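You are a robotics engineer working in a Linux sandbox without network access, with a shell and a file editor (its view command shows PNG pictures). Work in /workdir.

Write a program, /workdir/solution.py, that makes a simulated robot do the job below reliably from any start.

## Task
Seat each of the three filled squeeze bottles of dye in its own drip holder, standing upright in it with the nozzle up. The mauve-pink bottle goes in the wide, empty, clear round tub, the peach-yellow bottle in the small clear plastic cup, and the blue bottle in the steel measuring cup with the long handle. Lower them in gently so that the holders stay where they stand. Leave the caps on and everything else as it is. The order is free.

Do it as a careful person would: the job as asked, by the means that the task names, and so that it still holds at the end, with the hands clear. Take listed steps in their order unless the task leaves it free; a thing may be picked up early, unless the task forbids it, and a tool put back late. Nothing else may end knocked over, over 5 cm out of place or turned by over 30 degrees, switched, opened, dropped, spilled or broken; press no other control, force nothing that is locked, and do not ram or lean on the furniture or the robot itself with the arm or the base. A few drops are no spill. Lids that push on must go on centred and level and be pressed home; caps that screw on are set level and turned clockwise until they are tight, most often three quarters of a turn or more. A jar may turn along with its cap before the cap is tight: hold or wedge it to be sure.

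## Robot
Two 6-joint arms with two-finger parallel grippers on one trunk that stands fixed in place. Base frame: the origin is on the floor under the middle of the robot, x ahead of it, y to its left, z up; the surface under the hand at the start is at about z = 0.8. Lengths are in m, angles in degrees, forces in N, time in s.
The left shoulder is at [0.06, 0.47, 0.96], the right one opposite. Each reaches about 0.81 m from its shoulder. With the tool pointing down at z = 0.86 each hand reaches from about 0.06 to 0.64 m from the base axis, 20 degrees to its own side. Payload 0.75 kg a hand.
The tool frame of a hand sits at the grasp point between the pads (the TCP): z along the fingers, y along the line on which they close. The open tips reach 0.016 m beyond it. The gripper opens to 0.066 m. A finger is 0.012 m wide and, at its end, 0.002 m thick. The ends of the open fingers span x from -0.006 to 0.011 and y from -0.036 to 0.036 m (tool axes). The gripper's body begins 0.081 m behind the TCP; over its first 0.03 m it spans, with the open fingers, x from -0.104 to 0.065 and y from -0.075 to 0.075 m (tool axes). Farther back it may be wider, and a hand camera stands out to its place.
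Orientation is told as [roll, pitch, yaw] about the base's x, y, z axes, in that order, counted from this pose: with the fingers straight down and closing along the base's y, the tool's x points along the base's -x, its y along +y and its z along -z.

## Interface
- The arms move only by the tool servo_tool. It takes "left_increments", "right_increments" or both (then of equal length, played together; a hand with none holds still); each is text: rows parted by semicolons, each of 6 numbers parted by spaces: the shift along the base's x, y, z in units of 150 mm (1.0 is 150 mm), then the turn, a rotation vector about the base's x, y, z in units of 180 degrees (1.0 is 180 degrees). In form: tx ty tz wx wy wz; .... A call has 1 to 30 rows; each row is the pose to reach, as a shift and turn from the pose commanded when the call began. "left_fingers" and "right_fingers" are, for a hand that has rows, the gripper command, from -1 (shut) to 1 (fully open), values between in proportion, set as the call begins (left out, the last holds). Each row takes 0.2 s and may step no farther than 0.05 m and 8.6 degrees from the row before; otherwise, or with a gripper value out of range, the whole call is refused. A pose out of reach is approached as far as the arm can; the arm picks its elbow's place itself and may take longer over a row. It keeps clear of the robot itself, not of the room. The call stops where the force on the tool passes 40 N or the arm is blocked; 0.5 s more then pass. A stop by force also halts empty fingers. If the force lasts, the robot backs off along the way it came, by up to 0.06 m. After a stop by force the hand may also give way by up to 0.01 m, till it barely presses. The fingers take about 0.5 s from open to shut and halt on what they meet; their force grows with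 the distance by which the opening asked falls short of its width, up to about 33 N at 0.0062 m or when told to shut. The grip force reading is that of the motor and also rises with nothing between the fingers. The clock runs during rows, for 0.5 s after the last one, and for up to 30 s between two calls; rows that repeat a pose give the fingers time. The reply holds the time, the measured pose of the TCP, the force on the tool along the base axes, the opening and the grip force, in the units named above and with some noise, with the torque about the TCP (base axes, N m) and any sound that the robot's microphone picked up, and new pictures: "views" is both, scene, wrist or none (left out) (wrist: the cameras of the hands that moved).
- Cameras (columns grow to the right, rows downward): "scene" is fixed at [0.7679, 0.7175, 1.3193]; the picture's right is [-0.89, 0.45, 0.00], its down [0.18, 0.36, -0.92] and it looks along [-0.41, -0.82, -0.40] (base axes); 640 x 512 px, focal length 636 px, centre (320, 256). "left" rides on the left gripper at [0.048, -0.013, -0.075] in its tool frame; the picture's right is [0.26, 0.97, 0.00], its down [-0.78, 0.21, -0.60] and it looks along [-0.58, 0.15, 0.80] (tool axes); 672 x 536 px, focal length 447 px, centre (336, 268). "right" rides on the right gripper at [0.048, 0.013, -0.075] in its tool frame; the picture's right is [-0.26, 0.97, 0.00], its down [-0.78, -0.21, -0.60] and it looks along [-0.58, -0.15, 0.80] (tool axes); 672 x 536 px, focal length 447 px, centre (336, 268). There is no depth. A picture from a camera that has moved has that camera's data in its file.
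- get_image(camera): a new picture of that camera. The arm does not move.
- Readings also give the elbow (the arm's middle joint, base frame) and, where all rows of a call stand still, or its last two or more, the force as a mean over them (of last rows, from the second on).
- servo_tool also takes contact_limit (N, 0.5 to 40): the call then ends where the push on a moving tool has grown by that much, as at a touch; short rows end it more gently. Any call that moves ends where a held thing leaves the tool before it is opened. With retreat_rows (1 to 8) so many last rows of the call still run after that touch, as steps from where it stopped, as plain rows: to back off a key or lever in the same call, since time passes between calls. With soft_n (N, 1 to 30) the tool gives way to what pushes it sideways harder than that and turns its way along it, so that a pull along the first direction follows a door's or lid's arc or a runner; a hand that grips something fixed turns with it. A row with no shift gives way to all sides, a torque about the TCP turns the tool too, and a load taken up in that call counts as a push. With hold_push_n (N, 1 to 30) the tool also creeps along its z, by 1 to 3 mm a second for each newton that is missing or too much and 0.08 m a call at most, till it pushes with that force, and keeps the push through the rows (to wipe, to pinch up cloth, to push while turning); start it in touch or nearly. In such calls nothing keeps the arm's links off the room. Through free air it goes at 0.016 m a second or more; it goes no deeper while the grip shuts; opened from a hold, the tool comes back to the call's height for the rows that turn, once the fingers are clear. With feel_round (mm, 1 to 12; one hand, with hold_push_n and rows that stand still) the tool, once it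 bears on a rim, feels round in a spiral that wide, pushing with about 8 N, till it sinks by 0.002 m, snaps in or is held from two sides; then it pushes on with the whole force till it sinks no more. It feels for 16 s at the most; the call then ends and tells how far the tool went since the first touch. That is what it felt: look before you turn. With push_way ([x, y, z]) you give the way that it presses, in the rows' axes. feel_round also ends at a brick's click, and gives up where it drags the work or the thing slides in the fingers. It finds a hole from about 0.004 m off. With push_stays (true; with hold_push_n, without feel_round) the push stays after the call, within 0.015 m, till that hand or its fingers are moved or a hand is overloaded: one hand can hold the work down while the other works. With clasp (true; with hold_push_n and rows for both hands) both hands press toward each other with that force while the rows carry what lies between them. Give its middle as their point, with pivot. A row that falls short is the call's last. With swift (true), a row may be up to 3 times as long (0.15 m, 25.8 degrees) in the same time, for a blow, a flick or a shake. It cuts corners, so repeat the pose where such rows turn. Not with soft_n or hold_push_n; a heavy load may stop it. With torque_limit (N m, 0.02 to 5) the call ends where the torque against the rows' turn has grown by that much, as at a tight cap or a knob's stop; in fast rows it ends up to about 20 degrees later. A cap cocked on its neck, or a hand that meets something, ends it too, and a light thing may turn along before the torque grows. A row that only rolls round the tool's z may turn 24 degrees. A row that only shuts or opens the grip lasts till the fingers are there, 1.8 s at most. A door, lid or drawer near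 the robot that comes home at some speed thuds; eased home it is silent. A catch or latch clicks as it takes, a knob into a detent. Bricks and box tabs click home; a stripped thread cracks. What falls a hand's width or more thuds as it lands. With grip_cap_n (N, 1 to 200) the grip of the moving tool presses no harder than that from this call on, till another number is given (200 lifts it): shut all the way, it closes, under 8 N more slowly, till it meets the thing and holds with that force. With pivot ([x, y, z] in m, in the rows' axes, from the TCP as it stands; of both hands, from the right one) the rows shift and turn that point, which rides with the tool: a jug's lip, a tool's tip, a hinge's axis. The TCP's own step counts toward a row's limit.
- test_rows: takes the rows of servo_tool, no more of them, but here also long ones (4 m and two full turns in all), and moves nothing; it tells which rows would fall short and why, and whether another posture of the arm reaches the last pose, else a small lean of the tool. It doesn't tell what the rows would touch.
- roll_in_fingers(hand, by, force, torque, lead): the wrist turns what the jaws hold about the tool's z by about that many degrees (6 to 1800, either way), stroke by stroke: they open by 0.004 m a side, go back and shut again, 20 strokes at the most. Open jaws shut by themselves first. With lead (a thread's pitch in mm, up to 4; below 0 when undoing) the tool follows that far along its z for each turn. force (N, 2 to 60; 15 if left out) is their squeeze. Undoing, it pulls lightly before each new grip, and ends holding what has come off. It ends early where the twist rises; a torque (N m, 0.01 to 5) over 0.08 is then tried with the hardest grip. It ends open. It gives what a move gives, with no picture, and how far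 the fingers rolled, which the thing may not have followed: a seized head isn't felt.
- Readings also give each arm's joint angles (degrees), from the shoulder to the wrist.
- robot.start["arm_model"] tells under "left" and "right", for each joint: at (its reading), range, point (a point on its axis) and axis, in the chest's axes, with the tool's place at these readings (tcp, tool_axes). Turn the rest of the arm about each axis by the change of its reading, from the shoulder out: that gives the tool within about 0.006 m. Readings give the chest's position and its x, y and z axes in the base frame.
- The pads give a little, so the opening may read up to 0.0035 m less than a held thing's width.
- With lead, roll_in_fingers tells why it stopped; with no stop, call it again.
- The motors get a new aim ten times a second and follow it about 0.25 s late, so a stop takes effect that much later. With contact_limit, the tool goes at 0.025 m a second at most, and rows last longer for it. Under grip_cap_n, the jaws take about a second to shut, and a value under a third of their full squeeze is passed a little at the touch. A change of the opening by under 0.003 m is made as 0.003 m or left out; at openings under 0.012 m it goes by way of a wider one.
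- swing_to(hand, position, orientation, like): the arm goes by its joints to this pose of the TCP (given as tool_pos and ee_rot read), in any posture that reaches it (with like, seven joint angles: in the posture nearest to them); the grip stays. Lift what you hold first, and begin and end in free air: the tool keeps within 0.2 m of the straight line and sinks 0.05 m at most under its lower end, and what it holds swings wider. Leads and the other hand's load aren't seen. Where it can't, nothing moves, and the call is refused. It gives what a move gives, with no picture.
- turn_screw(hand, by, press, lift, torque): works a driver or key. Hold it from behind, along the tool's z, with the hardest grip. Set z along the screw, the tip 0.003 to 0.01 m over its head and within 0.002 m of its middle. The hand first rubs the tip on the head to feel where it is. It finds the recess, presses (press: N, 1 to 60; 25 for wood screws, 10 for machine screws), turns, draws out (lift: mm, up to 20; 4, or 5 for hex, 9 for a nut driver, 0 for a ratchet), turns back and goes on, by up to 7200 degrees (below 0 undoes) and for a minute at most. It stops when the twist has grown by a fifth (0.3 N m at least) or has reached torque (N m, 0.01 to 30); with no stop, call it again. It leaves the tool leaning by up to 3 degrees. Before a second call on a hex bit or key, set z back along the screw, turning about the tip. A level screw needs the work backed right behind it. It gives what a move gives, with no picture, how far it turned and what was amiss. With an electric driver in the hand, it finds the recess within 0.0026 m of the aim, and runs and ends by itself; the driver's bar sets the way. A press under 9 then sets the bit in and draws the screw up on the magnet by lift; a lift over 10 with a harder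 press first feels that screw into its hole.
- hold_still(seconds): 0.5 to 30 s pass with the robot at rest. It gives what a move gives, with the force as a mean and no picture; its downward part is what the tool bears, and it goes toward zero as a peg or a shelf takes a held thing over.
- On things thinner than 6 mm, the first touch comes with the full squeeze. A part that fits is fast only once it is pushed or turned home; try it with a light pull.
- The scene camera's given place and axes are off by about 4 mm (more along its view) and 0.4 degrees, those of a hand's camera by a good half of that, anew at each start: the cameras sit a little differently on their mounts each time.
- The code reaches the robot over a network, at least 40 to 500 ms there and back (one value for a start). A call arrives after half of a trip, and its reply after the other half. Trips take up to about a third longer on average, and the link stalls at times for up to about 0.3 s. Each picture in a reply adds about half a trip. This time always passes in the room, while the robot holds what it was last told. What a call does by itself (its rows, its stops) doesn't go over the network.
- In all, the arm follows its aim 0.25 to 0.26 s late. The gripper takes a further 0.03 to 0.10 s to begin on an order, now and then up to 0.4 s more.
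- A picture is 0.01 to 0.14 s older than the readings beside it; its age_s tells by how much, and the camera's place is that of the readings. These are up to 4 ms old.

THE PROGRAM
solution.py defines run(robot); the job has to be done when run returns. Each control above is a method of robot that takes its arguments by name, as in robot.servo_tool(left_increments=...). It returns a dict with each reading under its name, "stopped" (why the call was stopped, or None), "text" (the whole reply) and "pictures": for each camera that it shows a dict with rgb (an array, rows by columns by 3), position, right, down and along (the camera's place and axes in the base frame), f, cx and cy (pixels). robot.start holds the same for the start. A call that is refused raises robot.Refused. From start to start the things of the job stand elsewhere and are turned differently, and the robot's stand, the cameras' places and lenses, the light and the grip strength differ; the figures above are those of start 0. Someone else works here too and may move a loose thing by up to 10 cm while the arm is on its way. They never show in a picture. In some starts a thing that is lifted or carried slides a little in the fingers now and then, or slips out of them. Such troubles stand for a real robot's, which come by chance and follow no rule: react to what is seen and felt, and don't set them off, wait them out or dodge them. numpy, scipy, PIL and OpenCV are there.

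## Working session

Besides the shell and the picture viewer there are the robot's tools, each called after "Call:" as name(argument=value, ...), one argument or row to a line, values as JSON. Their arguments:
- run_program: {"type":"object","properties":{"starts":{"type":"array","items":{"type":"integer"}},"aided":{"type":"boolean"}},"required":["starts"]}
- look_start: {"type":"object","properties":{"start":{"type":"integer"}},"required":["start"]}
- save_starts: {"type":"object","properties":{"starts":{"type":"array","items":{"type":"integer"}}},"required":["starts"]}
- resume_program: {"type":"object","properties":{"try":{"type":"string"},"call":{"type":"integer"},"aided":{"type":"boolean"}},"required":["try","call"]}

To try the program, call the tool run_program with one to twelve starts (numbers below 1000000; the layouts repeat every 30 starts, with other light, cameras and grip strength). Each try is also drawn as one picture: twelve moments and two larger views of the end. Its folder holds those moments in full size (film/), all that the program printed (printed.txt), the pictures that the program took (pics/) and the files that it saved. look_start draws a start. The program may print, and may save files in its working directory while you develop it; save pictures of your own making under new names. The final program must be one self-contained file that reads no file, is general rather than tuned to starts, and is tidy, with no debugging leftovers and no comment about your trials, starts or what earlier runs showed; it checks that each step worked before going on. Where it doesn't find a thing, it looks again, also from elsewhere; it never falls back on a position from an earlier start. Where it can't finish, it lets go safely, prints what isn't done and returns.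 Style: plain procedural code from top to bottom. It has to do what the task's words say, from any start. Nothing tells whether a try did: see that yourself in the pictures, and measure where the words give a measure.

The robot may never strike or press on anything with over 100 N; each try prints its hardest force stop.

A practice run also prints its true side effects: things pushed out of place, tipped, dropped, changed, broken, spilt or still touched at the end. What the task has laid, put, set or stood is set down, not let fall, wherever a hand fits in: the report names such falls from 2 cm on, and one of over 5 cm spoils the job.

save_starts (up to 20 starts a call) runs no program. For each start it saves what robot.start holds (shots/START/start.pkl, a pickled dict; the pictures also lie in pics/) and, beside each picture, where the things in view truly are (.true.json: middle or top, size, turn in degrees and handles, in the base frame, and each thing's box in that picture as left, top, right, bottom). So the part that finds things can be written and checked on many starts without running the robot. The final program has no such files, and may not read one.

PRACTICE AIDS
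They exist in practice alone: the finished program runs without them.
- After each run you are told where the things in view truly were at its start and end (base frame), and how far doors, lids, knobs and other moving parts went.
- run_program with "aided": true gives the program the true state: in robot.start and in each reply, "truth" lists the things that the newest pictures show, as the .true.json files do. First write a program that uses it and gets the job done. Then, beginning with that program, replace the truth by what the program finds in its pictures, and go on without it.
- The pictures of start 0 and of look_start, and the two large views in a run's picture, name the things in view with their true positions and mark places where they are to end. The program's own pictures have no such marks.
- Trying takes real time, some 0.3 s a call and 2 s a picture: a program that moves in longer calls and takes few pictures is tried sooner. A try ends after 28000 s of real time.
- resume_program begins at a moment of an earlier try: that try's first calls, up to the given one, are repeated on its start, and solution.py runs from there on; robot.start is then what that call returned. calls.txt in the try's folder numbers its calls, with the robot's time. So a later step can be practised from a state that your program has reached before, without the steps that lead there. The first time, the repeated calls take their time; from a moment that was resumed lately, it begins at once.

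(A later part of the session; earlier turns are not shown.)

Call:
run_program(
  starts=[96,69,70,71,72,73,74,75,76,77,78,79],
  aided=true,
)

```text
start 96: the program ran to its end; ended at 303 s after 221 calls; force stops 0; side effects: none; picture: runs/014_start96/film.png
truly, at the start (base frame, m): yellow dye bottle middle [0.442, -0.139, 0.885], turned 149.0 degrees; clear mixing cup middle [0.579, -0.284, 0.84], turned 21.0 degrees; fuchsia dye bottle middle [0.35, 0.243, 0.885], turned 111.0 degrees; clean dye tub middle [0.615, 0.271, 0.846], turned -3.0 degrees; turquoise dye bottle middle [0.527, 0.074, 0.885], turned 68.0 degrees; measuring cup middle [0.687, -0.119, 0.826], turned -63.0 degrees; red nozzle tip middle [0.35, 0.243, 1.003], turned 111.0 degrees; nozzle cap middle [0.35, 0.243, 0.982], turned 111.0 degrees; red nozzle tip middle [0.442, -0.139, 1.003], turned 149.0 degrees; nozzle cap middle [0.442, -0.139, 0.982], turned 149.0 degrees; red nozzle tip middle [0.527, 0.074, 1.003], turned 68.0 degrees; nozzle cap middle [0.527, 0.074, 0.982], turned 68.0 degrees
truly, at the end (base frame, m): yellow dye bottle middle [0.58, -0.283, 0.889], turned 123.0 degrees; clear mixing cup middle [0.58, -0.283, 0.84], turned 21.0 degrees; fuchsia dye bottle middle [0.615, 0.268, 0.889], turned 100.0 degrees; clean dye tub middle [0.615, 0.271, 0.846], turned -3.0 degrees; turquoise dye bottle middle [0.671, -0.081, 0.889], turned 50.0 degrees; measuring cup middle [0.687, -0.119, 0.826], turned -63.0 degrees; red nozzle tip middle [0.58, -0.283, 1.007], turned 123.0 degrees; round dye tub middle [0.446, -0.451, 0.846], turned -80.0 degrees; nozzle cap middle [0.58, -0.283, 0.986], turned 123.0 degrees; pink cloth bundle middle [0.446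, -0.452, 0.834]; red nozzle tip middle [0.615, 0.268, 1.006], turned 100.0 degrees; nozzle cap middle [0.615, 0.268, 0.985], turned 100.0 degrees

start 69: the program ran to its end; ended at 293 s after 213 calls; force stops 0; side effects: none; picture: runs/014_start69/film.png
truly, at the start (base frame, m): yellow dye bottle middle [0.393, -0.185, 0.885], turned -96.0 degrees; clear mixing cup middle [0.445, -0.313, 0.84], turned 90.0 degrees; fuchsia dye bottle middle [0.381, 0.261, 0.885], turned 77.0 degrees; clean dye tub middle [0.435, 0.117, 0.846], turned 27.0 degrees; turquoise dye bottle middle [0.382, -0.033, 0.885], turned 91.0 degrees; measuring cup middle [0.59, -0.1, 0.826], turned 84.0 degrees; red nozzle tip middle [0.393, -0.185, 1.003], turned -96.0 degrees; nozzle cap middle [0.393, -0.185, 0.982], turned -96.0 degrees; red nozzle tip middle [0.382, -0.033, 1.003], turned 91.0 degrees; nozzle cap middle [0.382, -0.033, 0.982], turned 91.0 degrees; red nozzle tip middle [0.381, 0.261, 1.003], turned 77.0 degrees; nozzle cap middle [0.381, 0.261, 0.982], turned 77.0 degrees; round dye tub middle [0.396, -0.451, 0.846], turned -80.0 degrees; pink cloth bundle middle [0.396, -0.452, 0.834]
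truly, at the end (base frame, m): yellow dye bottle middle [0.446, -0.313, 0.889], turned -106.0 degrees; clear mixing cup middle [0.446, -0.313, 0.84], turned 90.0 degrees; fuchsia dye bottle middle [0.436, 0.117, 0.889], turned 82.0 degrees; clean dye tub middle [0.435, 0.117, 0.846], turned 27.0 degrees; turquoise dye bottle middle [0.588, -0.141, 0.889], turned 84.0 degrees; measuring cup middle [0.59, -0.1, 0.826], turned 84.0 degrees; red nozzle tip middle [0.446, -0.313, 1.007], turned -106.0 degrees; nozzle cap middle [0.446, -0.313, 0.986], turned -106.0 degrees; round dye tub middle [0.396, -0.451, 0.846], turned -80.0 degrees; pink cloth bundle middle [0.396, -0.452, 0.834]; red nozzle tip middle [0.436, 0.117, 1.006], turned 82.0 degrees; nozzle cap middle [0.436, 0.117, 0.985], turned 82.0 degrees; red nozzle tip middle [0.588, -0.141, 1.007], turned 84.0 degrees

start 70: the program ran to its end; ended at 426 s after 229 calls; force stops 0; side effects: none; picture: runs/014_start70/film.png
truly, at the start (base frame, m): yellow dye bottle middle [0.344, -0.287, 0.885], turned -55.0 degrees; clear mixing cup middle [0.554, -0.305, 0.84], turned -168.0 degrees; fuchsia dye bottle middle [0.474, 0.228, 0.885], turned -160.0 degrees; clean dye tub middle [0.547, 0.099, 0.846], turned -169.0 degrees; turquoise dye bottle middle [0.346, 0.035, 0.885], turned 43.0 degrees; measuring cup middle [0.535, -0.135, 0.826], turned -176.0 degrees; red nozzle tip middle [0.346, 0.035, 1.003], turned 43.0 degrees; nozzle cap middle [0.346, 0.035, 0.982], turned 43.0 degrees; red nozzle tip middle [0.344, -0.287, 1.003], turned -55.0 degrees; nozzle cap middle [0.344, -0.287, 0.982], turned -55.0 degrees; red nozzle tip middle [0.474, 0.228, 1.003], turned -160.0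 degrees; nozzle cap middle [0.474, 0.228, 0.982], turned -160.0 degrees; round dye tub middle [0.446, -0.501, 0.846], turned -80.0 degrees; pink cloth bundle middle [0.446, -0.502, 0.834]
truly, at the end (base frame, m): yellow dye bottle middle [0.555, -0.305, 0.889], turned 15.0 degrees; clear mixing cup middle [0.555, -0.305, 0.84], turned -168.0 degrees; fuchsia dye bottle middle [0.537, 0.025, 0.889], turned -129.0 degrees; clean dye tub middle [0.537, 0.027, 0.846], turned -167.0 degrees; turquoise dye bottle middle [0.577, -0.131, 0.889], turned 5.0 degrees; measuring cup middle [0.535, -0.135, 0.826], turned -176.0 degrees; red nozzle tip middle [0.555, -0.305, 1.007], turned 15.0 degrees; nozzle cap middle [0.555, -0.305, 0.986], turned 15.0 degrees; round dye tub middle [0.446, -0.501, 0.846], turned -80.0 degrees; pink cloth bundle middle [0.446, -0.502, 0.834]; red nozzle tip middle [0.577, -0.131, 1.007], turned 5.0 degrees

start 71: the program ran to its end; ended at 348 s after 226 calls; force stops 0; side effects: none; picture: runs/014_start71/film.png
truly, at the start (base frame, m): yellow dye bottle middle [0.344, -0.26, 0.885], turned -117.0 degrees; clear mixing cup middle [0.605, -0.255, 0.84], turned 88.0 degrees; fuchsia dye bottle middle [0.341, 0.242, 0.885], turned -9.0 degrees; clean dye tub middle [0.579, 0.24, 0.846], turned 14.0 degrees; turquoise dye bottle middle [0.382, 0.057, 0.885], turned 180.0 degrees; measuring cup middle [0.5, -0.117, 0.826], turned -46.0 degrees; red nozzle tip middle [0.382, 0.057, 1.003], turned 180.0 degrees; nozzle cap middle [0.382, 0.057, 0.982], turned 180.0 degrees; red nozzle tip middle [0.341, 0.242, 1.003], turned -9.0 degrees; nozzle cap middle [0.341, 0.242, 0.982], turned -9.0 degrees;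 red nozzle tip middle [0.344, -0.26, 1.003], turned -117.0 degrees; nozzle cap middle [0.344, -0.26, 0.982], turned -117.0 degrees
truly, at the end (base frame, m): yellow dye bottle middle [0.606, -0.255, 0.889], turned -51.0 degrees; clear mixing cup middle [0.606, -0.255, 0.84], turned 88.0 degrees; fuchsia dye bottle middle [0.581, 0.241, 0.889], turned -19.0 degrees; clean dye tub middle [0.579, 0.24, 0.846], turned 14.0 degrees; turquoise dye bottle middle [0.473, -0.084, 0.889], turned 109.0 degrees; measuring cup middle [0.501, -0.117, 0.826], turned -46.0 degrees; round dye tub middle [0.396, -0.501, 0.846], turned -80.0 degrees; pink cloth bundle middle [0.396, -0.502, 0.834]; red nozzle tip middle [0.581, 0.241, 1.006], turned -19.0 degrees; nozzle cap middle [0.581, 0.241, 0.985], turned -19.0 degrees; red nozzle tip middle [0.606, -0.255, 1.007], turned -51.0 degrees; nozzle cap middle [0.606, -0.255, 0.986], turned -51.0 degrees; red nozzle tip middle [0.473, -0.084, 1.007], turned 109.0 degrees; nozzle cap middle [0.473, -0.084, 0.986], turned 109.0 degrees

start 72: the program ran to its end; ended at 344 s after 225 calls; force stops 0; side effects: none; picture: runs/014_start72/film.png
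truly, at the start (base frame, m): yellow dye bottle middle [0.439, -0.286, 0.885], turned -131.0 degrees; clear mixing cup middle [0.674, -0.32, 0.84], turned 83.0 degrees; fuchsia dye bottle middle [0.483, 0.11, 0.885], turned 136.0 degrees; clean dye tub middle [0.66, 0.141, 0.846], turned -106.0 degrees; turquoise dye bottle middle [0.56, -0.058, 0.885], turned -7.0 degrees; measuring cup middle [0.764, -0.154, 0.826], turned 5.0 degrees; red nozzle tip middle [0.439, -0.286, 1.003], turned -131.0 degrees; red nozzle tip middle [0.483, 0.11, 1.003], turned 136.0 degrees; nozzle cap middle [0.439, -0.286, 0.982], turned -131.0 degrees; nozzle cap middle [0.483, 0.11, 0.982], turned 136.0 degrees; red nozzle tip middle [0.56, -0.058, 1.003], turned -7.0 degrees; nozzle cap middle [0.56, -0.058, 0.982], turned -7.0 degrees
truly, at the end (base frame, m): yellow dye bottle middle [0.675, -0.32, 0.889], turned -168.0 degrees; clear mixing cup middle [0.675, -0.32, 0.84], turned 83.0 degrees; fuchsia dye bottle middle [0.661, 0.141, 0.889], turned 177.0 degrees; clean dye tub middle [0.66, 0.141, 0.846], turned -106.0 degrees; turquoise dye bottle middle [0.723, -0.156, 0.889], turned 4.0 degrees; measuring cup middle [0.764, -0.154, 0.826], turned 5.0 degrees; round dye tub middle [0.496, -0.501, 0.846], turned -80.0 degrees; pink cloth bundle middle [0.496, -0.502, 0.834]; red nozzle tip middle [0.675, -0.32, 1.007], turned -168.0 degrees; nozzle cap middle [0.675, -0.32, 0.986], turned -168.0 degrees

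start 73: the program ran to its end; ended at 363 s after 221 calls; force stops 0; side effects: none; picture: runs/014_start73/film.png
truly, at the start (base frame, m): yellow dye bottle middle [0.284, -0.196, 0.885], turned 24.0 degrees; clear mixing cup middle [0.498, -0.202, 0.84], turned 7.0 degrees; fuchsia dye bottle middle [0.386, 0.246, 0.885], turned 58.0 degrees; clean dye tub middle [0.574, 0.112, 0.846], turned -90.0 degrees; turquoise dye bottle middle [0.288, 0.115, 0.885], turned 43.0 degrees; measuring cup middle [0.426, -0.064, 0.826], turned 33.0 degrees; red nozzle tip middle [0.288, 0.115, 1.003], turned 43.0 degrees; red nozzle tip middle [0.284, -0.196, 1.003], turned 24.0 degrees; nozzle cap middle [0.288, 0.115, 0.982], turned 43.0 degrees; nozzle cap middle [0.284, -0.196, 0.982], turned 24.0 degrees; red nozzle tip middle [0.386, 0.246, 1.003], turned 58.0 degrees; nozzle cap middle [0.386, 0.246, 0.982], turned 58.0 degrees; round dye tub middle [0.396, -0.401, 0.846], turned -80.0 degrees; pink cloth bundle middle [0.396, -0.402, 0.834]
truly, at the end (base frame, m): yellow dye bottle middle [0.499, -0.201, 0.889], turned -5.0 degrees; clear mixing cup middle [0.499, -0.201, 0.84], turned 7.0 degrees; fuchsia dye bottle middle [0.575, 0.112, 0.889], turned 81.0 degrees; clean dye tub middle [0.574, 0.112, 0.846], turned -90.0 degrees; turquoise dye bottle middle [0.389, -0.085, 0.889], turned 64.0 degrees; measuring cup middle [0.426, -0.064, 0.826], turned 33.0 degrees; red nozzle tip middle [0.499, -0.201, 1.007], turned -5.0 degrees; nozzle cap middle [0.499, -0.201, 0.986], turned -5.0 degrees; round dye tub middle [0.396, -0.401, 0.846], turned -80.0 degrees; pink cloth bundle middle [0.396, -0.402, 0.834]; red nozzle tip middle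 [0.389, -0.085, 1.007], turned 64.0 degrees; nozzle cap middle [0.389, -0.085, 0.986], turned 64.0 degrees; square dye tub middle [0.581, -0.404, 0.838], turned -86.0 degrees; red cloth bundle middle [0.581, -0.405, 0.827]

start 74: the program ran to its end; ended at 314 s after 224 calls; force stops 0; side effects: none; picture: runs/014_start74/film.png
truly, at the start (base frame, m): yellow dye bottle middle [0.462, -0.262, 0.885], turned 81.0 degrees; clear mixing cup middle [0.553, -0.274, 0.84], turned 163.0 degrees; fuchsia dye bottle middle [0.439, 0.243, 0.885], turned 54.0 degrees; clean dye tub middle [0.603, 0.261, 0.846], turned 161.0 degrees; turquoise dye bottle middle [0.32, -0.037, 0.885], turned -109.0 degrees; measuring cup middle [0.465, -0.069, 0.826], turned 65.0 degrees; red nozzle tip middle [0.32, -0.037, 1.003], turned -109.0 degrees; nozzle cap middle [0.32, -0.037, 0.982], turned -109.0 degrees; red nozzle tip middle [0.439, 0.243, 1.003], turned 54.0 degrees; nozzle cap middle [0.439, 0.243, 0.982], turned 54.0 degrees; round dye tub middle [0.446, -0.451, 0.846], turned -80.0 degrees; pink cloth bundle middle [0.446, -0.452, 0.834]; red nozzle tip middle [0.462, -0.262, 1.003], turned 81.0 degrees; nozzle cap middle [0.462, -0.262, 0.982], turned 81.0 degrees
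truly, at the end (base frame, m): yellow dye bottle middle [0.556, -0.272, 0.889], turned 87.0 degrees; clear mixing cup middle [0.556, -0.272, 0.84], turned 162.0 degrees; fuchsia dye bottle middle [0.604, 0.26, 0.889], turned 48.0 degrees; clean dye tub middle [0.603, 0.26, 0.846], turned 161.0 degrees; turquoise dye bottle middle [0.448, -0.104, 0.889], turned -116.0 degrees; measuring cup middle [0.465, -0.068, 0.826], turned 65.0 degrees; red nozzle tip middle [0.556, -0.272, 1.007], turned 87.0 degrees; nozzle cap middle [0.556, -0.272, 0.986], turned 87.0 degrees; round dye tub middle [0.446, -0.451, 0.846], turned -80.0 degrees; pink cloth bundle middle [0.446, -0.452, 0.834]; red nozzle tip middle [0.604, 0.26, 1.006], turned 48.0 degrees; red nozzle tip middle [0.448, -0.104, 1.007], turned -116.0 degrees; nozzle cap middle [0.604, 0.26, 0.985], turned 48.0 degrees; nozzle cap middle [0.448, -0.104, 0.986], turned -116.0 degrees

start 75: the program ran to its end; ended at 354 s after 224 calls; force stops 0; side effects: none; picture: runs/014_start75/film.png
truly, at the start (base frame, m): yellow dye bottle middle [0.435, -0.241, 0.885], turned 64.0 degrees; clear mixing cup middle [0.597, -0.317, 0.84], turned -56.0 degrees; fuchsia dye bottle middle [0.403, 0.122, 0.885], turned 147.0 degrees; clean dye tub middle [0.56, 0.093, 0.846], turned -126.0 degrees; turquoise dye bottle middle [0.399, 0.042, 0.885], turned 31.0 degrees; measuring cup middle [0.623, -0.135, 0.826], turned 6.0 degrees; red nozzle tip middle [0.435, -0.241, 1.003], turned 64.0 degrees; red nozzle tip middle [0.399, 0.042, 1.003], turned 31.0 degrees; nozzle cap middle [0.435, -0.241, 0.982], turned 64.0 degrees; nozzle cap middle [0.399, 0.042, 0.982], turned 31.0 degrees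; red nozzle tip middle [0.403, 0.122, 1.003], turned 147.0 degrees; nozzle cap middle [0.403, 0.122, 0.982], turned 147.0 degrees; round dye tub middle [0.446, -0.501, 0.846], turned -80.0 degrees; pink cloth bundle middle [0.446, -0.502, 0.834]
truly, at the end (base frame, m): yellow dye bottle middle [0.598, -0.318, 0.889], turned 124.0 degrees; clear mixing cup middle [0.598, -0.318, 0.84], turned -56.0 degrees; fuchsia dye bottle middle [0.563, 0.092, 0.889], turned 175.0 degrees; clean dye tub middle [0.56, 0.093, 0.846], turned -125.0 degrees; turquoise dye bottle middle [0.582, -0.137, 0.889], turned 12.0 degrees; measuring cup middle [0.623, -0.135, 0.826], turned 6.0 degrees; red nozzle tip middle [0.598, -0.318, 1.007], turned 124.0 degrees; nozzle cap middle [0.598, -0.318, 0.986], turned 124.0 degrees; round dye tub middle [0.446, -0.501, 0.846], turned -80.0 degrees; pink cloth bundle middle [0.446, -0.502, 0.834]; red nozzle tip middle [0.582, -0.137, 1.007], turned 12.0 degrees

start 76: the program ran to its end; ended at 369 s after 264 calls; force stops 1, the hardest at 40 N; side effects: none; picture: runs/014_start76/film.png
truly, at the start (base frame, m): yellow dye bottle middle [0.396, -0.237, 0.885], turned 11.0 degrees; clear mixing cup middle [0.53, -0.236, 0.84], turned 134.0 degrees; fuchsia dye bottle middle [0.292, 0.355, 0.885], turned -109.0 degrees; clean dye tub middle [0.528, 0.308, 0.846], turned 16.0 degrees; turquoise dye bottle middle [0.337, 0.041, 0.885], turned -122.0 degrees; measuring cup middle [0.487, 0.01, 0.826], turned 76.0 degrees; red nozzle tip middle [0.337, 0.041, 1.003], turned -122.0 degrees; red nozzle tip middle [0.396, -0.237, 1.003], turned 11.0 degrees; nozzle cap middle [0.337, 0.041, 0.982], turned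 -122.0 degrees; nozzle cap middle [0.396, -0.237, 0.982], turned 11.0 degrees; red nozzle tip middle [0.292, 0.355, 1.003], turned -109.0 degrees; nozzle cap middle [0.292, 0.355, 0.982], turned -109.0 degrees; round dye tub middle [0.396, -0.401, 0.846], turned -80.0 degrees; pink cloth bundle middle [0.396, -0.402, 0.834]
truly, at the end (base frame, m): yellow dye bottle middle [0.531, -0.234, 0.889], turned 18.0 degrees; clear mixing cup middle [0.53, -0.234, 0.84], turned 134.0 degrees; fuchsia dye bottle middle [0.529, 0.308, 0.889], turned -147.0 degrees; clean dye tub middle [0.528, 0.308, 0.846], turned 16.0 degrees; turquoise dye bottle middle [0.478, -0.025, 0.889], turned -137.0 degrees; measuring cup middle [0.488, 0.01, 0.826], turned 76.0 degrees; red nozzle tip middle [0.529, 0.308, 1.006], turned -147.0 degrees; nozzle cap middle [0.529, 0.308, 0.985], turned -147.0 degrees; red nozzle tip middle [0.531, -0.234, 1.007], turned 18.0 degrees; round dye tub middle [0.396, -0.401, 0.846], turned -80.0 degrees; nozzle cap middle [0.531, -0.234, 0.986], turned 18.0 degrees; pink cloth bundle middle [0.396, -0.402, 0.834]

start 77: the program ran to its end; ended at 318 s after 213 calls; force stops 0; side effects: none; picture: runs/014_start77/film.png
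truly, at the start (base frame, m): yellow dye bottle middle [0.536, -0.293, 0.885], turned 73.0 degrees; clear mixing cup middle [0.651, -0.359, 0.84], turned -5.0 degrees; fuchsia dye bottle middle [0.452, 0.277, 0.885], turned -135.0 degrees; clean dye tub middle [0.577, 0.224, 0.846], turned -180.0 degrees; turquoise dye bottle middle [0.343, 0.071, 0.885], turned 133.0 degrees; measuring cup middle [0.487, -0.152, 0.826], turned -87.0 degrees; red nozzle tip middle [0.343, 0.071, 1.003], turned 133.0 degrees; nozzle cap middle [0.343, 0.071, 0.982], turned 133.0 degrees; red nozzle tip middle [0.452, 0.277, 1.003], turned -135.0 degrees; nozzle cap middle [0.452, 0.277, 0.982], turned -135.0 degrees; round dye tub middle [0.446, -0.501, 0.846], turned -80.0 degrees; pink cloth bundle middle [0.446, -0.502, 0.834]
truly, at the end (base frame, m): yellow dye bottle middle [0.651, -0.358, 0.889], turned -7.0 degrees; clear mixing cup middle [0.651, -0.359, 0.84], turned -5.0 degrees; fuchsia dye bottle middle [0.577, 0.221, 0.889], turned 159.0 degrees; clean dye tub middle [0.577, 0.224, 0.846], turned -180.0 degrees; turquoise dye bottle middle [0.486, -0.11, 0.889], turned 116.0 degrees; measuring cup middle [0.487, -0.152, 0.826], turned -87.0 degrees; round dye tub middle [0.446, -0.501, 0.846], turned -80.0 degrees; red nozzle tip middle [0.577, 0.221, 1.006], turned 159.0 degrees; pink cloth bundle middle [0.446, -0.502, 0.834]; red nozzle tip middle [0.652, -0.358, 1.007], turned -7.0 degrees; nozzle cap middle [0.577, 0.221, 0.985], turned 159.0 degrees; red nozzle tip middle [0.486, -0.11, 1.007], turned 116.0 degrees; nozzle cap middle [0.652, -0.358, 0.986], turned -7.0 degrees; nozzle cap middle [0.486, -0.11, 0.986], turned 116.0 degrees

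start 78: the program ran to its end; ended at 331 s after 218 calls; force stops 0; side effects: none; picture: runs/014_start78/film.png
truly, at the start (base frame, m): yellow dye bottle middle [0.375, -0.104, 0.885], turned 165.0 degrees; clear mixing cup middle [0.639, -0.145, 0.84], turned -11.0 degrees; fuchsia dye bottle middle [0.377, 0.224, 0.885], turned -28.0 degrees; clean dye tub middle [0.573, 0.331, 0.846], turned 70.0 degrees; turquoise dye bottle middle [0.326, 0.131, 0.885], turned -138.0 degrees; measuring cup middle [0.513, -0.032, 0.826], turned -82.0 degrees; red nozzle tip middle [0.326, 0.131, 1.003], turned -138.0 degrees; red nozzle tip middle [0.377, 0.224, 1.003], turned -28.0 degrees; red nozzle tip middle [0.375, -0.104, 1.003], turned 165.0 degrees; nozzle cap middle [0.326, 0.131, 0.982], turned -138.0 degrees; nozzle cap middle [0.377, 0.224, 0.982], turned -28.0 degrees; nozzle cap middle [0.375, -0.104, 0.982], turned 165.0 degrees
truly, at the end (base frame, m): yellow dye bottle middle [0.638, -0.143, 0.889], turned 114.0 degrees; clear mixing cup middle [0.638, -0.144, 0.84], turned -11.0 degrees; fuchsia dye bottle middle [0.573, 0.33, 0.889], turned -24.0 degrees; clean dye tub middle [0.573, 0.331, 0.846], turned 70.0 degrees; turquoise dye bottle middle [0.508, 0.012, 0.889], turned -155.0 degrees; measuring cup middle [0.513, -0.032, 0.826], turned -82.0 degrees; red nozzle tip middle [0.573, 0.33, 1.006], turned -24.0 degrees; nozzle cap middle [0.573, 0.33, 0.985], turned -24.0 degrees; round dye tub middle [0.446, -0.401, 0.846], turned -80.0 degrees; pink cloth bundle middle [0.446, -0.402, 0.834]

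start 79: the program ran to its end; ended at 325 s after 211 calls; force stops 0; side effects: none; picture: runs/014_start79/film.png
truly, at the start (base frame, m): yellow dye bottle middle [0.322, -0.215, 0.885], turned -29.0 degrees; clear mixing cup middle [0.694, -0.138, 0.84], turned -21.0 degrees; fuchsia dye bottle middle [0.345, 0.368, 0.885], turned 155.0 degrees; clean dye tub middle [0.566, 0.159, 0.846], turned 151.0 degrees; turquoise dye bottle middle [0.43, -0.01, 0.885], turned -35.0 degrees; measuring cup middle [0.445, -0.106, 0.826], turned 176.0 degrees; red nozzle tip middle [0.322, -0.215, 1.003], turned -29.0 degrees; nozzle cap middle [0.322, -0.215, 0.982], turned -29.0 degrees; red nozzle tip middle [0.43, -0.01, 1.003], turned -35.0 degrees; nozzle cap middle [0.43, -0.01, 0.982], turned -35.0 degrees; red nozzle tip middle [0.345, 0.368, 1.003], turned 155.0 degrees; nozzle cap middle [0.345, 0.368, 0.982], turned 155.0 degrees; round dye tub middle [0.446, -0.401, 0.846], turned -80.0 degrees; pink cloth bundle middle [0.446, -0.402, 0.834]
truly, at the end (base frame, m): yellow dye bottle middle [0.694, -0.136, 0.889], turned -86.0 degrees; clear mixing cup middle [0.694, -0.137, 0.84], turned -22.0 degrees; fuchsia dye bottle middle [0.568, 0.157, 0.889], turned -176.0 degrees; clean dye tub middle [0.566, 0.159, 0.846], turned 151.0 degrees; turquoise dye bottle middle [0.487, -0.108, 0.889], turned 9.0 degrees; measuring cup middle [0.445, -0.106, 0.826], turned 176.0 degrees; round dye tub middle [0.446, -0.401, 0.846], turned -80.0 degrees; pink cloth bundle middle [0.446, -0.402, 0.834]; red nozzle tip middle [0.487, -0.108, 1.007], turned 9.0 degrees; red nozzle tip middle [0.568, 0.157, 1.006], turned -176.0 degrees; nozzle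 cap middle [0.568, 0.157, 0.985], turned -176.0 degrees; nozzle cap middle [0.487, -0.108, 0.986], turned 9.0 degrees
```

```bash
cd /workdir && python3 dev/events.py 014; echo; cut -c1-260 runs/014_start76/diag.txt
```

```text
start69 S7 |m:L45 |y:R45 |b:R45 | off 4 tilt 2 calls 213 clock 292.5 cpu 29
start70 S7 |m:L45 new-empty@L3 carry@39 |y:R45 |b:R45 | off 2 tilt 1 calls 229 clock 424.5 cpu 37
start71 S7 |m:L45 |y:R45 |b:R45 | off 3 tilt 0 calls 226 clock 347.9 cpu 42
start72 S7 |m:L35 |y:R35 |b:R20 | off 3 tilt 1 calls 225 clock 343.4 cpu 44
start73 S7 |m:L35 |b:R45 |y:R45 | off 3 tilt 1 calls 221 clock 362.2 cpu 28
start74 S7 |m:L45 |y:R45 |b:R45 | off 4 tilt 1 calls 224 clock 313.7 cpu 30
start75 S7 |m:L35 |y:R45 |b:R40 | off 3 tilt 0 calls 224 clock 353.9 cpu 28
start76 S7 |m:L40 carry@43 seat@43 !! 46 sslip !! 50 stopped: stopped in row 5 (left hand): the force on the tool passed its limi PUTDOWN |m:L45 carry@87 |b:R45 |y:R45 | off 6 tilt 1 calls 264 clock 368.9 cpu 36
start77 S7 |m:L45 |y:R45 |b:R45 | off 3 tilt 0 calls 213 clock 318.0 cpu 43
start78 S7 |y:R35 |b:R40 |m:L45 | off 3 tilt 1 calls 218 clock 331.2 cpu 28
start79 S7 |m:L45 |y:R25 |b:R45 | off 3 tilt 1 calls 211 clock 325.0 cpu 43
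start96 S7 |m:L40 carry@43 |y:R45 |b:R25 | off 3 tilt 1 calls 221 clock 303.3 cpu 33

survey call 22 {'clear cup': ('[528.8 -235.4]', '[-1.4 0.5 0.7]'), 'steel cup': ('[477.6 -29.7]', '[0.8 0.9 -0.2]'), 'yellow bottle': ('[395.2 -235.7]', '[-1.2 1.2 -0.3]'), 'blue bottle': ('[337.9 43.1]', '[0.8 2.1 -0.4]'), 'mauve bottle': ('[295.1 356.1]', '[
PLAN ('mauve bottle', 'left', 'pitch 40', 'cost 1.13')
 look 1 call 26 t57 ls: clear 0.63/1.0(-1,1,1) steel 0.39/1.0(1,1,0) yello 0.54/1.0(-1,1,0) blue  0.42/1.0(1,2,0) mauve 0.88/1.6(4,2,0) empty 0.49/0.8(3,0,0) full  0.19/0.7(-2,1,0)
 look 2 call 31 t62 ls: clear 0.63/1.0(-1,0,1) steel 0.39/1.0(2,1,0) yello 0.54/1.0(-1,1,0) blue  0.42/1.0(2,2,0) mauve 0.84/1.6(4,2,0) empty 0.49/0.8(3,0,0) full  0.19/0.7(-2,1,0)
 take -> True call 34 gaps [0.048, 0.066]
 post_lookout -> True call 36 gaps [0.048, 0.066]
 look 3 call 39 t78 rs: clear 0.62/1.0(-1,1,1) steel 0.39/1.0(2,1,0) yello 0.53/1.0(-1,1,0) blue  0.40/1.0(2,2,0) empty 0.76/1.6(3,0,0) full  0.19/0.7(-2,1,0) mauve 0.50/0.9(4,2,0)
    held: rel [-235.3 47.8 0.2] tilt [0.4 0.6] slide [-0.1 0.6] [-0.2 -0.0 0.2] gap 0.0480 TRUE rel [-235.0 47.0 0.0] tilt 0
 look 4 call 43 t82 rs: clear 0.62/1.0(-1,1,1) steel 0.39/1.0(1,1,0) yello 0.53/1.0(-1,1,0) blue  0.40/1.0(1,2,-1) empty 0.71/1.6(3,0,0) full  0.19/0.7(-2,1,0) mauve 0.47/1.0(5,3,1)
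    held: rel [-239.5 52.7 84.3] tilt [1.4 -1.7] slide [0.5 -0.2] [0.7 -0.2 -30.6] gap 0.0473 TRUE rel [-239.0 47.0 83.0] tilt 3
 carry -> False call 43 gaps [0.0473, 0.066]
 seat -> False call 43 gaps [0.0473, 0.066]
   !! call 46 stopped: stopped in row 5 (left hand): the held thing left the tool; the commanded pose is now the measured one | stopped in row 5 (left hand): the held thing left the tool; the commanded pose is now the measured one
   !! call 50 stopped: stopped in row 5 (left hand): the force on the tool passed its limit at 40 N (the readings are from after the stop); the commanded pose is now the measured one | stops so far: 1, the hardest at 40 N / stopped in row 5 (left hand): the fo
 look 5 call 54 t96 rs: clear 0.62/1.0(0,0,1) steel 0.39/1.0(3,1,0) yello 0.53/1.0(1,1,0) blue  0.40/1.0(3,2,-1) mauve 0.54/1.0(9,4,2) empty 0.77/1.6(5,0,0) full  0.19/0.7(-1,1,0)
 put_down -> None call 54 gaps [0.036, 0.066]
 let_go -> None call 57 gaps [0.066, 0.066]
 look 6 call 61 t103 lrs: clear 0.62/1.0(1,1,1) steel 0.40/1.0(3,1,0) yello 0.53/1.0(1,2,0) blue  0.41/1.0(3,3,-1) mauve 0.75/1.5(9,2,1) empty 0.73/1.6(6,0,0) full  0.19/0.7(0,2,0)
 look 7 call 66 t117 s: clear 0.62/1.0(1,1,1) steel 0.41/1.0(3,1,0) yello 0.54/1.0(1,2,0) blue  0.43/1.0(3,3,-1) mauve 0.50/1.0(8,2,1) empty 0.49/0.8(6,0,0) full  0.20/0.7(0,2,0)
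PLAN ('mauve bottle', 'left', 'pitch 45', 'cost 1.07')
 look 8 call 70 t125 ls: clear 0.63/1.0(1,1,1) steel 0.41/1.0(4,1,0) yello 0.54/1.0(1,2,0) blue  0.42/1.0(4,3,-1) mauve 0.85/1.6(8,2,1) empty 0.49/0.8(6,0,0) full  0.19/0.7(0,2,0)
 look 9 call 75 t130 ls: clear 0.62/1.0(1,1,1) steel 0.40/1.0(4,1,0) yello 0.54/1.0(1,2,0) blue  0.42/1.0(4,3,-1) mauve 0.87/1.7(8,2,0) empty 0.49/0.8(6,0,0) full  0.19/0.7(0,2,0)
 take -> True call 78 gaps [0.048, 0.066]
 post_lookout -> True call 80 gaps [0.048, 0.066]
 look 10 call 83 t145 rs: clear 0.62/1.0(1,0,1) steel 0.40/1.0(3,1,0) yello 0.51/0.9(1,2,0) blue  0.41/1.0(3,3,-1) empty 0.80/1.7(6,0,0) full  0.18/0.6(0,2,0) mauve 0.51/0.9(7,2,0)
    held: rel [-234.4 50.0 -0.1] tilt [0.3 0.8] slide [-0.2 0.2] [-0.1 0.0 0.1] gap 0.0480 TRUE rel [-235.0 49.0 0.0] tilt 0
 look 11 call 87 t150 rs: clear 0.62/1.0(1,0,1) steel 0.41/1.0(3,1,0) yello 0.50/0.9(1,1,0) blue  0.41/1.0(3,2,-1) empty 0.78/1.7(6,0,0) full  0.18/0.6(0,2,0) mauve 0.51/0.9(6,1,-1)
    held: rel [-237.3 53.9 90.1] tilt [0.8 -1.5] slide [-0.0 -0.3] [0.1 -0.2 -25.5] gap 0.0480 TRUE rel [-236.0 50.0 91.0] tilt 2
 carry -> False call 87 gaps [0.048, 0.066]
 post_lookout -> True call 87 gaps [0.048, 0.066]
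 look 12 call 90 t152 rs: clear 0.62/1.0(1,0,1) steel 0.40/1.0(3,1,0) yello 0.41/0.8(1,1,0) blue  0.41/1.0(3,2,-1) empty 0.79/1.7(6,0,0) full  0.18/0.6(0,2,0) mauve 0.51/0.9(6,2,-1)
    held: rel [-237.0 53.3 90.6] tilt [0.8 -1.4] slide [0.0 -0.1] [0.0 -0.2 -25.7] gap 0.0480 TRUE rel [-236.0 49.0 92.0] tilt 2
 look 13 call 94 t154 rs: clear 0.62/1.0(1,0,1) steel 0.41/1.0(3,1,0) yello 0.50/0.9(1,1,0) blue  0.41/1.0(3,2,-1) empty 0.80/1.7(6,0,0) full  0.18/0.6(0,2,0) mauve 0.47/0.9(6,2,-1)
    held: rel [-238.4 51.8 123.7] tilt [0.2 0.2] slide [0.0 -0.1] [-0.1 -0.2 -25.5] gap 0.0480 TRUE rel [-238.0 50.0 125.0] tilt 1
 carry -> True call 95 gaps [0.048, 0.066]
 look 14 call 98 t161 rs: clear 0.62/1.0(1,0,1) steel 0.21/0.5(3,1,0) yello 0.00/0.0(1,1,0) blue  0.15/0.7(3,2,-1) empty 0.71/1.6(5,0,0) full  0.13/0.4(0,2,0) mauve 0.78/1.6(5,0,0)
    held: rel [-8.5 -3.5 137.8] tilt [1.5 1.4] slide [0.1 0.3] [-0.3 -0.3 -25.5] gap 0.0480 TRUE rel [-5.0 -2.0 138.0] tilt 2
 look 15 call 106 t168 rs: clear 0.62/1.0(1,1,1) steel 0.17/0.4(3,1,0) yello 0.00/0.0(1,1,0) blue  0.11/0.5(3,2,-1) empty 0.71/1.6(5,0,0) full  0.12/0.4(0,2,0) mauve 0.71/1.5(5,0,1)
    held: rel [-0.0 0.8 108.3] tilt [0.1 -0.2] slide [0.1 0.3] [-0.3 -0.3 -25.4] gap 0.0480 TRUE rel [1.0 0.0 108.0] tilt 1
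 look 16 call 112 t173 rs: clear 0.62/1.0(1,1,1) steel 0.19/0.4(3,1,0) yello 0.00/0.0(1,1,0) blue  0.07/0.4(3,2,-1) empty 0.73/1.5(5,0,0) full  0.13/0.4(0,2,0) mauve 0.70/1.5(5,1,1)
    held: rel [0.7 1.9 78.7] tilt [-0.1 -0.2] slide [0.0 0.3] [-0.2 -0.3 -25.2] gap 0.0480 TRUE rel [1.0 1.0 78.0] tilt 1
 look 17 call 119 t180 rs: clear 0.62/1.0(1,1,1) steel 0.23/0.6(3,1,0) yello 0.19/0.4(1,1,0) blue  0.00/0.0(3,2,-1) empty 0.70/1.5(5,0,0) full  0.16/0.5(0,2,0) mauve 0.50/1.1(5,1,2)
    held: rel [-0.0 -0.2 19.3] tilt [-0.2 0.1] slide [0.0 0.3] [-0.3 -0.3 -25.3] gap 0.0480 TRUE rel [0.0 -1.0 18.0] tilt 0
 look 18 call 125 t185 rs: clear 0.62/1.0(1,0,1) steel 0.24/0.6(3,1,0) yello 0.17/0.4(1,1,0) blue  0.00/0.0(3,2,-1) empty 0.68/1.5(5,0,0) full  0.18/0.6(0,2,0) mauve 0.36/0.7(6,1,1)
    held: rel [1.4 0.1 4.4] tilt [-0.1 -0.0] slide [0.0 0.9] [-0.4 -0.3 -25.4] gap 0.0480 TRUE rel [1.0 -1.0 4.0] tilt 1
 lower -> True call 125 gaps [0.048, 0.066]
 seat -> True call 125 gaps [0.048, 0.066]
 let_go -> None call 128 gaps [0.066, 0.066]
 look 19 call 132 t192 lrs: clear 0.62/1.0(1,1,1) steel 0.38/1.0(3,1,0) yello 0.39/0.7(1,2,0) blue  0.06/0.4(3,2,-1) mauve 1.10/2.1(5,0,0) empty 0.71/1.5(6,0,0) full  0.18/0.6(0,2,0)
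 look 20 call 137 t207 s: clear 0.62/1.0(1,1,1) steel 0.37/1.0(3,1,0) yello 0.54/1.0(1,2,0) blue  0.42/1.0(3,2,-1) mauve 0.34/0.8(5,-1,0) empty 0.44/0.7(6,0,0) full  0.19/0.7(0,2,0)
PLAN ('blue bottle', 'right', 'pitch 45', 'cost 0.35')
 look 21 call 141 t215 rs: clear 0.62/1.0(0,0,1) steel 0.84/1.9(3,1,0) yello 0.54/1.0(0,1,0) blue  0.75/1.6(3,2,-1) mauve 0.60/1.3(5,0,0) empty 0.54/1.1(5,0,0) full  0.19/0.7(-1,2,0)
 look 22 call 146 t220 rs: clear 0.62/1.0(0,0,1) steel 0.72/1.7(3,1,0) yello 0.54/1.0(0,1,0) blue  0.78/1.7(3,2,-1) mauve 0.63/1.3(5,0,0) empty 0.45/0.7(5,0,0) full  0.20/0.7(-1,2,0)
 take -> True call 149 gaps [0.066, 0.0485]
 post_lookout -> True call 150 gaps [0.066, 0.0485]
 look 23 call 153 t233 ls: clear 1.19/2.0(1,0,1) steel 0.74/2.0(3,1,0) yello 0.46/0.9(1,1,0) mauve 0.35/0.8(6,-1,0) empty 0.45/0.7(6,-1,0) full  0.16/0.9(0,1,0) blue  0.30/0.8(3,0,-2)
    held: rel [-139.1 74.5 -0.8] tilt [-1.4 -0.4] slide [-0.5 -1.1] [-0.4 0.1 -0.1] gap 0.0485 TRUE rel [-140.8 74.8 1.0] tilt 2
 look 24 call 158 t239 ls: clear 1.18/2.0(1,0,1) steel 0.72/2.0(3,1,0) yello 0.48/0.9(1,1,0) mauve 0.36/0.8(6,-1,0) empty 0.45/0.7(6,-1,0) full  0.17/0.9(0,1,0) blue  0.10/0.3(2,0,0)
    held: rel [-136.5 74.3 128.1] tilt [-1.1 0.1] slide [-0.5 -1.1] [-0.3 0.0 0.8] gap 0.0485 TRUE rel [-136.8 75.8 128.0] tilt 1
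 carry -> True call 160 gaps [0.066, 0.0485]
 look 25 call 163 t245 ls: clear 0.88/1.4(1,0,1) steel 0.65/2.0(4,1,0) yello 0.48/0.9(1,1,0) mauve 0.37/0.8(6,-1,0) empty 0.45/0.7(6,-1,0) full  0.12/0.6(0,1,0) blue  0.53/1.2(2,-2,0)
    held: rel [1.8 -0.1 97.6] tilt [-1.0 0.4] slide [-0.7 -0.8] [-0.5 0.0 -0.1] gap 0.0485 TRUE rel [2.2 3.8 97.0] tilt 1
 look 26 call 171 t252 ls: clear 0.90/1.5(1,0,1) steel 0.62/1.7(4,1,0) yello 0.22/0.7(1,1,0) mauve 0.36/0.8(6,-1,0) empty 0.45/0.7(6,-1,0) full  0.07/0.3(0,1,0) blue  0.72/1.6(2,-1,0)
    held: rel [-1.6 0.8 68.8] tilt [0.1 0.3] slide [-0.9 -0.9] [-0.5 0.0 0.3] gap 0.0485 TRUE rel [0.2 3.8 68.0] tilt 1
 look 27 call 177 t257 ls: clear 0.87/1.4(1,0,1) steel 0.58/1.7(4,1,0) yello 0.17/0.4(1,1,0) mauve 0.36/0.8(6,-1,0) empty 0.45/0.7(6,-1,0) full  0.07/0.3(0,1,0) blue  0.58/1.2(3,-2,0)
    held: rel [-0.1 -2.4 37.3] tilt [0.1 0.4] slide [-1.0 -0.8] [-0.6 0.1 -0.2] gap 0.0485 TRUE rel [1.2 1.8 37.0] tilt 1
 look 28 call 182 t261 ls: clear 0.88/1.4(1,0,1) steel 0.61/1.7(4,1,0) yello 0.14/0.3(1,1,0) mauve 0.36/0.8(6,-1,0) empty 0.45/0.7(6,-1,0) full  0.07/0.3(0,1,0) blue  0.39/0.9(3,-2,0)
    held: rel [0.4 0.3 19.2] tilt [-0.3 -0.2] slide [-1.0 -0.8] [-0.6 0.1 -0.4] gap 0.0485 TRUE rel [1.2 3.8 19.0] tilt 0
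 look 29 call 188 t266 ls: clear 0.88/1.4(1,0,1) steel 0.57/1.7(3,1,0) yello 0.00/0.0(1,1,0) mauve 0.36/0.8(6,-1,0) empty 0.45/0.7(6,-1,0) full  0.07/0.3(0,1,0) blue  0.35/0.7(2,-3,0)
    held: rel [0.6 2.0 4.2] tilt [-0.0 -0.2] slide [-1.0 -0.2] [-0.6 0.0 -0.0] gap 0.0485 TRUE rel [1.2 5.8 4.0] tilt 0
 lower -> True call 188 gaps [0.066, 0.0485]
 seat -> True call 188 gaps [0.066, 0.0485]
 let_go -> None call 191 gaps [0.066, 0.066]
 look 30 call 195 t274 rls: clear 0.87/1.4(1,0,1) steel 0.57/1.7(3,0,-1) yello 0.24/0.7(1,1,0) blue  0.72/1.4(3,-2,0) mauve 0.35/0.8(6,-1,0) empty 0.45/0.7(6,-1,0) full  0.16/0.8(0,1,0)
 look 31 call 200 t289 s: clear 0.62/1.0(1,0,1) steel 0.29/0.9(3,0,-1) yello 0.41/0.8(1,1,0) blue  0.35/0.7(3,-2,0) mauve 0.35/0.8(6,-1,0) empty 0.44/0.7(6,-1,0) full  0.15/0.6(0,1,0)
PLAN ('yellow bottle', 'right', 'pitch 45', 'cost 0.62')
 look 32 call 204 t295 rs: clear 0.76/1.4(1,0,1) steel 0.28/0.9(3,0,-1) yello 0.74/1.4(1,1,0) blue  0.35/0.7(3,-2,0) mauve 0.35/0.8(6,-2,0) empty 0.45/0.7(6,-1,0) full  0.34/1.3(0,1,0)
 look 33 call 209 t300 rs: clear 0.80/1.4(1,0,1) steel 0.29/0.9(3,0,-1) yello 0.79/1.4(1,1,0) blue  0.35/0.7(3,-2,0) mauve 0.35/0.8(6,-2,0) empty 0.45/0.7(6,-1,0) full  0.24/0.9(0,1,0)
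 take -> True call 212 gaps [0.066, 0.0461]
 post_lookout -> True call 213 gaps [0.066, 0.0461]
 look 34 call 216 t314 ls: clear 1.08/2.0(1,-1,1) steel 0.55/1.6(2,0,-1) blue  0.52/1.1(3,-1,0) mauve 0.35/0.8(6,-2,0) empty 0.45/0.7(6,-1,0) full  0.11/0.5(0,0,0) yello 0.57/1.1(1,0,-1)
    held: rel [-134.0 -1.4 -1.6] tilt [-0.3 0.4] slide [0.2 -0.1] [-0.1 0.1 -0.3] gap 0.0461 TRUE rel [-134.0 -2.0 0.0] tilt 1
 look 35 call 221 t319 ls: clear 1.09/2.0(1,-1,1) steel 0.55/1.6(2,0,-1) blue  0.54/1.1(3,-1,0) mauve 0.35/0.8(6,-2,0) empty 0.45/0.7(6,-1,0) full  0.19/0.8(0,0,0) yello 0.41/1.0(0,1,0)
    held: rel [-135.4 -2.6 123.8] tilt [0.2 -0.5] slide [0.3 0.0] [-0.0 0.1 -0.8] gap 0.0461 TRUE rel [-134.0 -5.0 125.0] tilt 1
 carry -> True call 222 gaps [0.066, 0.0461]
 look 36 call 225 t323 ls: clear 1.08/2.0(1,-1,1) steel 0.54/1.6(2,0,-1) blue  0.52/1.1(3,-1,0) mauve 0.35/0.8(6,-2,0) empty 0.45/0.7(6,-1,0) full  0.24/0.9(0,0,0) yello 0.69/1.5(0,-1,0)
    held: rel [0.1 4.5 132.8] tilt [-0.8 -2.1] slide [0.4 -0.2] [-0.1 0.1 -1.2] gap 0.0461 TRUE rel [0.0 2.0 134.0] tilt 3
 look 37 call 233 t330 ls: clear 0.92/1.8(1,-1,1) steel 0.56/1.6(2,0,-1) blue  0.53/1.1(3,-1,0) mauve 0.35/0.8(6,-2,0) empty 0.45/0.7(6,-1,0) full  0.24/0.9(0,0,0) yello 0.67/1.4(0,-2,0)
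    held: rel [0.4 -0.3 95.8] tilt [-0.0 0.3] slide [0.4 -0.2] [-0.1 0.1 -3.5] gap 0.0461 TRUE rel [1.0 1.0 97.0] tilt 1
 look 38 call 239 t336 ls: clear 0.93/1.7(1,-1,1) steel 0.54/1.6(3,0,-1) blue  0.52/1.1(3,-1,0) mauve 0.35/0.8(6,-2,0) empty 0.45/0.7(6,-1,0) full  0.24/0.9(0,0,0) yello 0.54/1.1(0,-1,0)
    held: rel [0.1 -1.0 66.4] tilt [-0.1 0.1] slide [0.4 -0.3] [-0.1 0.1 -4.2] gap 0.0461 TRUE rel [1.0 0.0 67.0] tilt 1
 look 39 call 246 t342 ls: clear 0.90/1.7(1,-1,1) steel 0.57/1.6(3,0,-1) blue  0.53/1.1(3,-1,0) mauve 0.35/0.8(6,-2,0) empty 0.45/0.7(6,-1,0) full  0.19/0.7(0,0,0) yello 0.28/0.6(0,-1,-1)
    held: rel [-0.6 0.1 18.3] tilt [-0.1 0.1] slide [0.4 -0.3] [-0.1 0.1 -4.7] gap 0.0461 TRUE rel [0.0 1.0 20.0] tilt 1
 look 40 call 252 t347 ls: clear 0.88/1.7(1,-3,1) steel 0.54/1.6(3,0,-1) blue  0.52/1.1(3,-1,0) mauve 0.35/0.8(6,-2,0) empty 0.45/0.7(6,-1,0) full  0.16/0.6(0,0,0) yello 0.24/0.6(1,-1,-4)
    held: rel [1.2 1.9 -1.1] tilt [-0.5 -0.4] slide [0.5 -0.5] [-0.2 0.1 -7.4] gap 0.0461 TRUE rel [1.0 0.0 4.0] tilt 0
 lower -> True call 252 gaps [0.066, 0.0461]
 seat -> True call 252 gaps [0.066, 0.0461]
 let_go -> None call 255 gaps [0.066, 0.066]
 look 41 call 259 t355 rls: clear 0.89/1.7(1,-3,1) steel 0.56/1.6(3,0,0) yello 0.81/1.8(0,-1,-4) blue  0.53/1.1(3,-1,0) mauve 0.35/0.8(6,-3,0) empty 0.45/0.7(6,-2,0) full  0.24/0.9(0,0,0)
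 look 42 call 264 t369 s: clear 0.48/0.8(1,-3,1) steel 0.29/0.9(3,0,0) yello 0.35/0.7(0,-1,-4) blue  0.37/0.7(3,-1,0) mauve 0.34/0.8(6,-3,0) empty 0.45/0.7(6,-2,0) full  0.25/0.9(0,0,0)
END calls 264 clock 368.9 cpu 36
```

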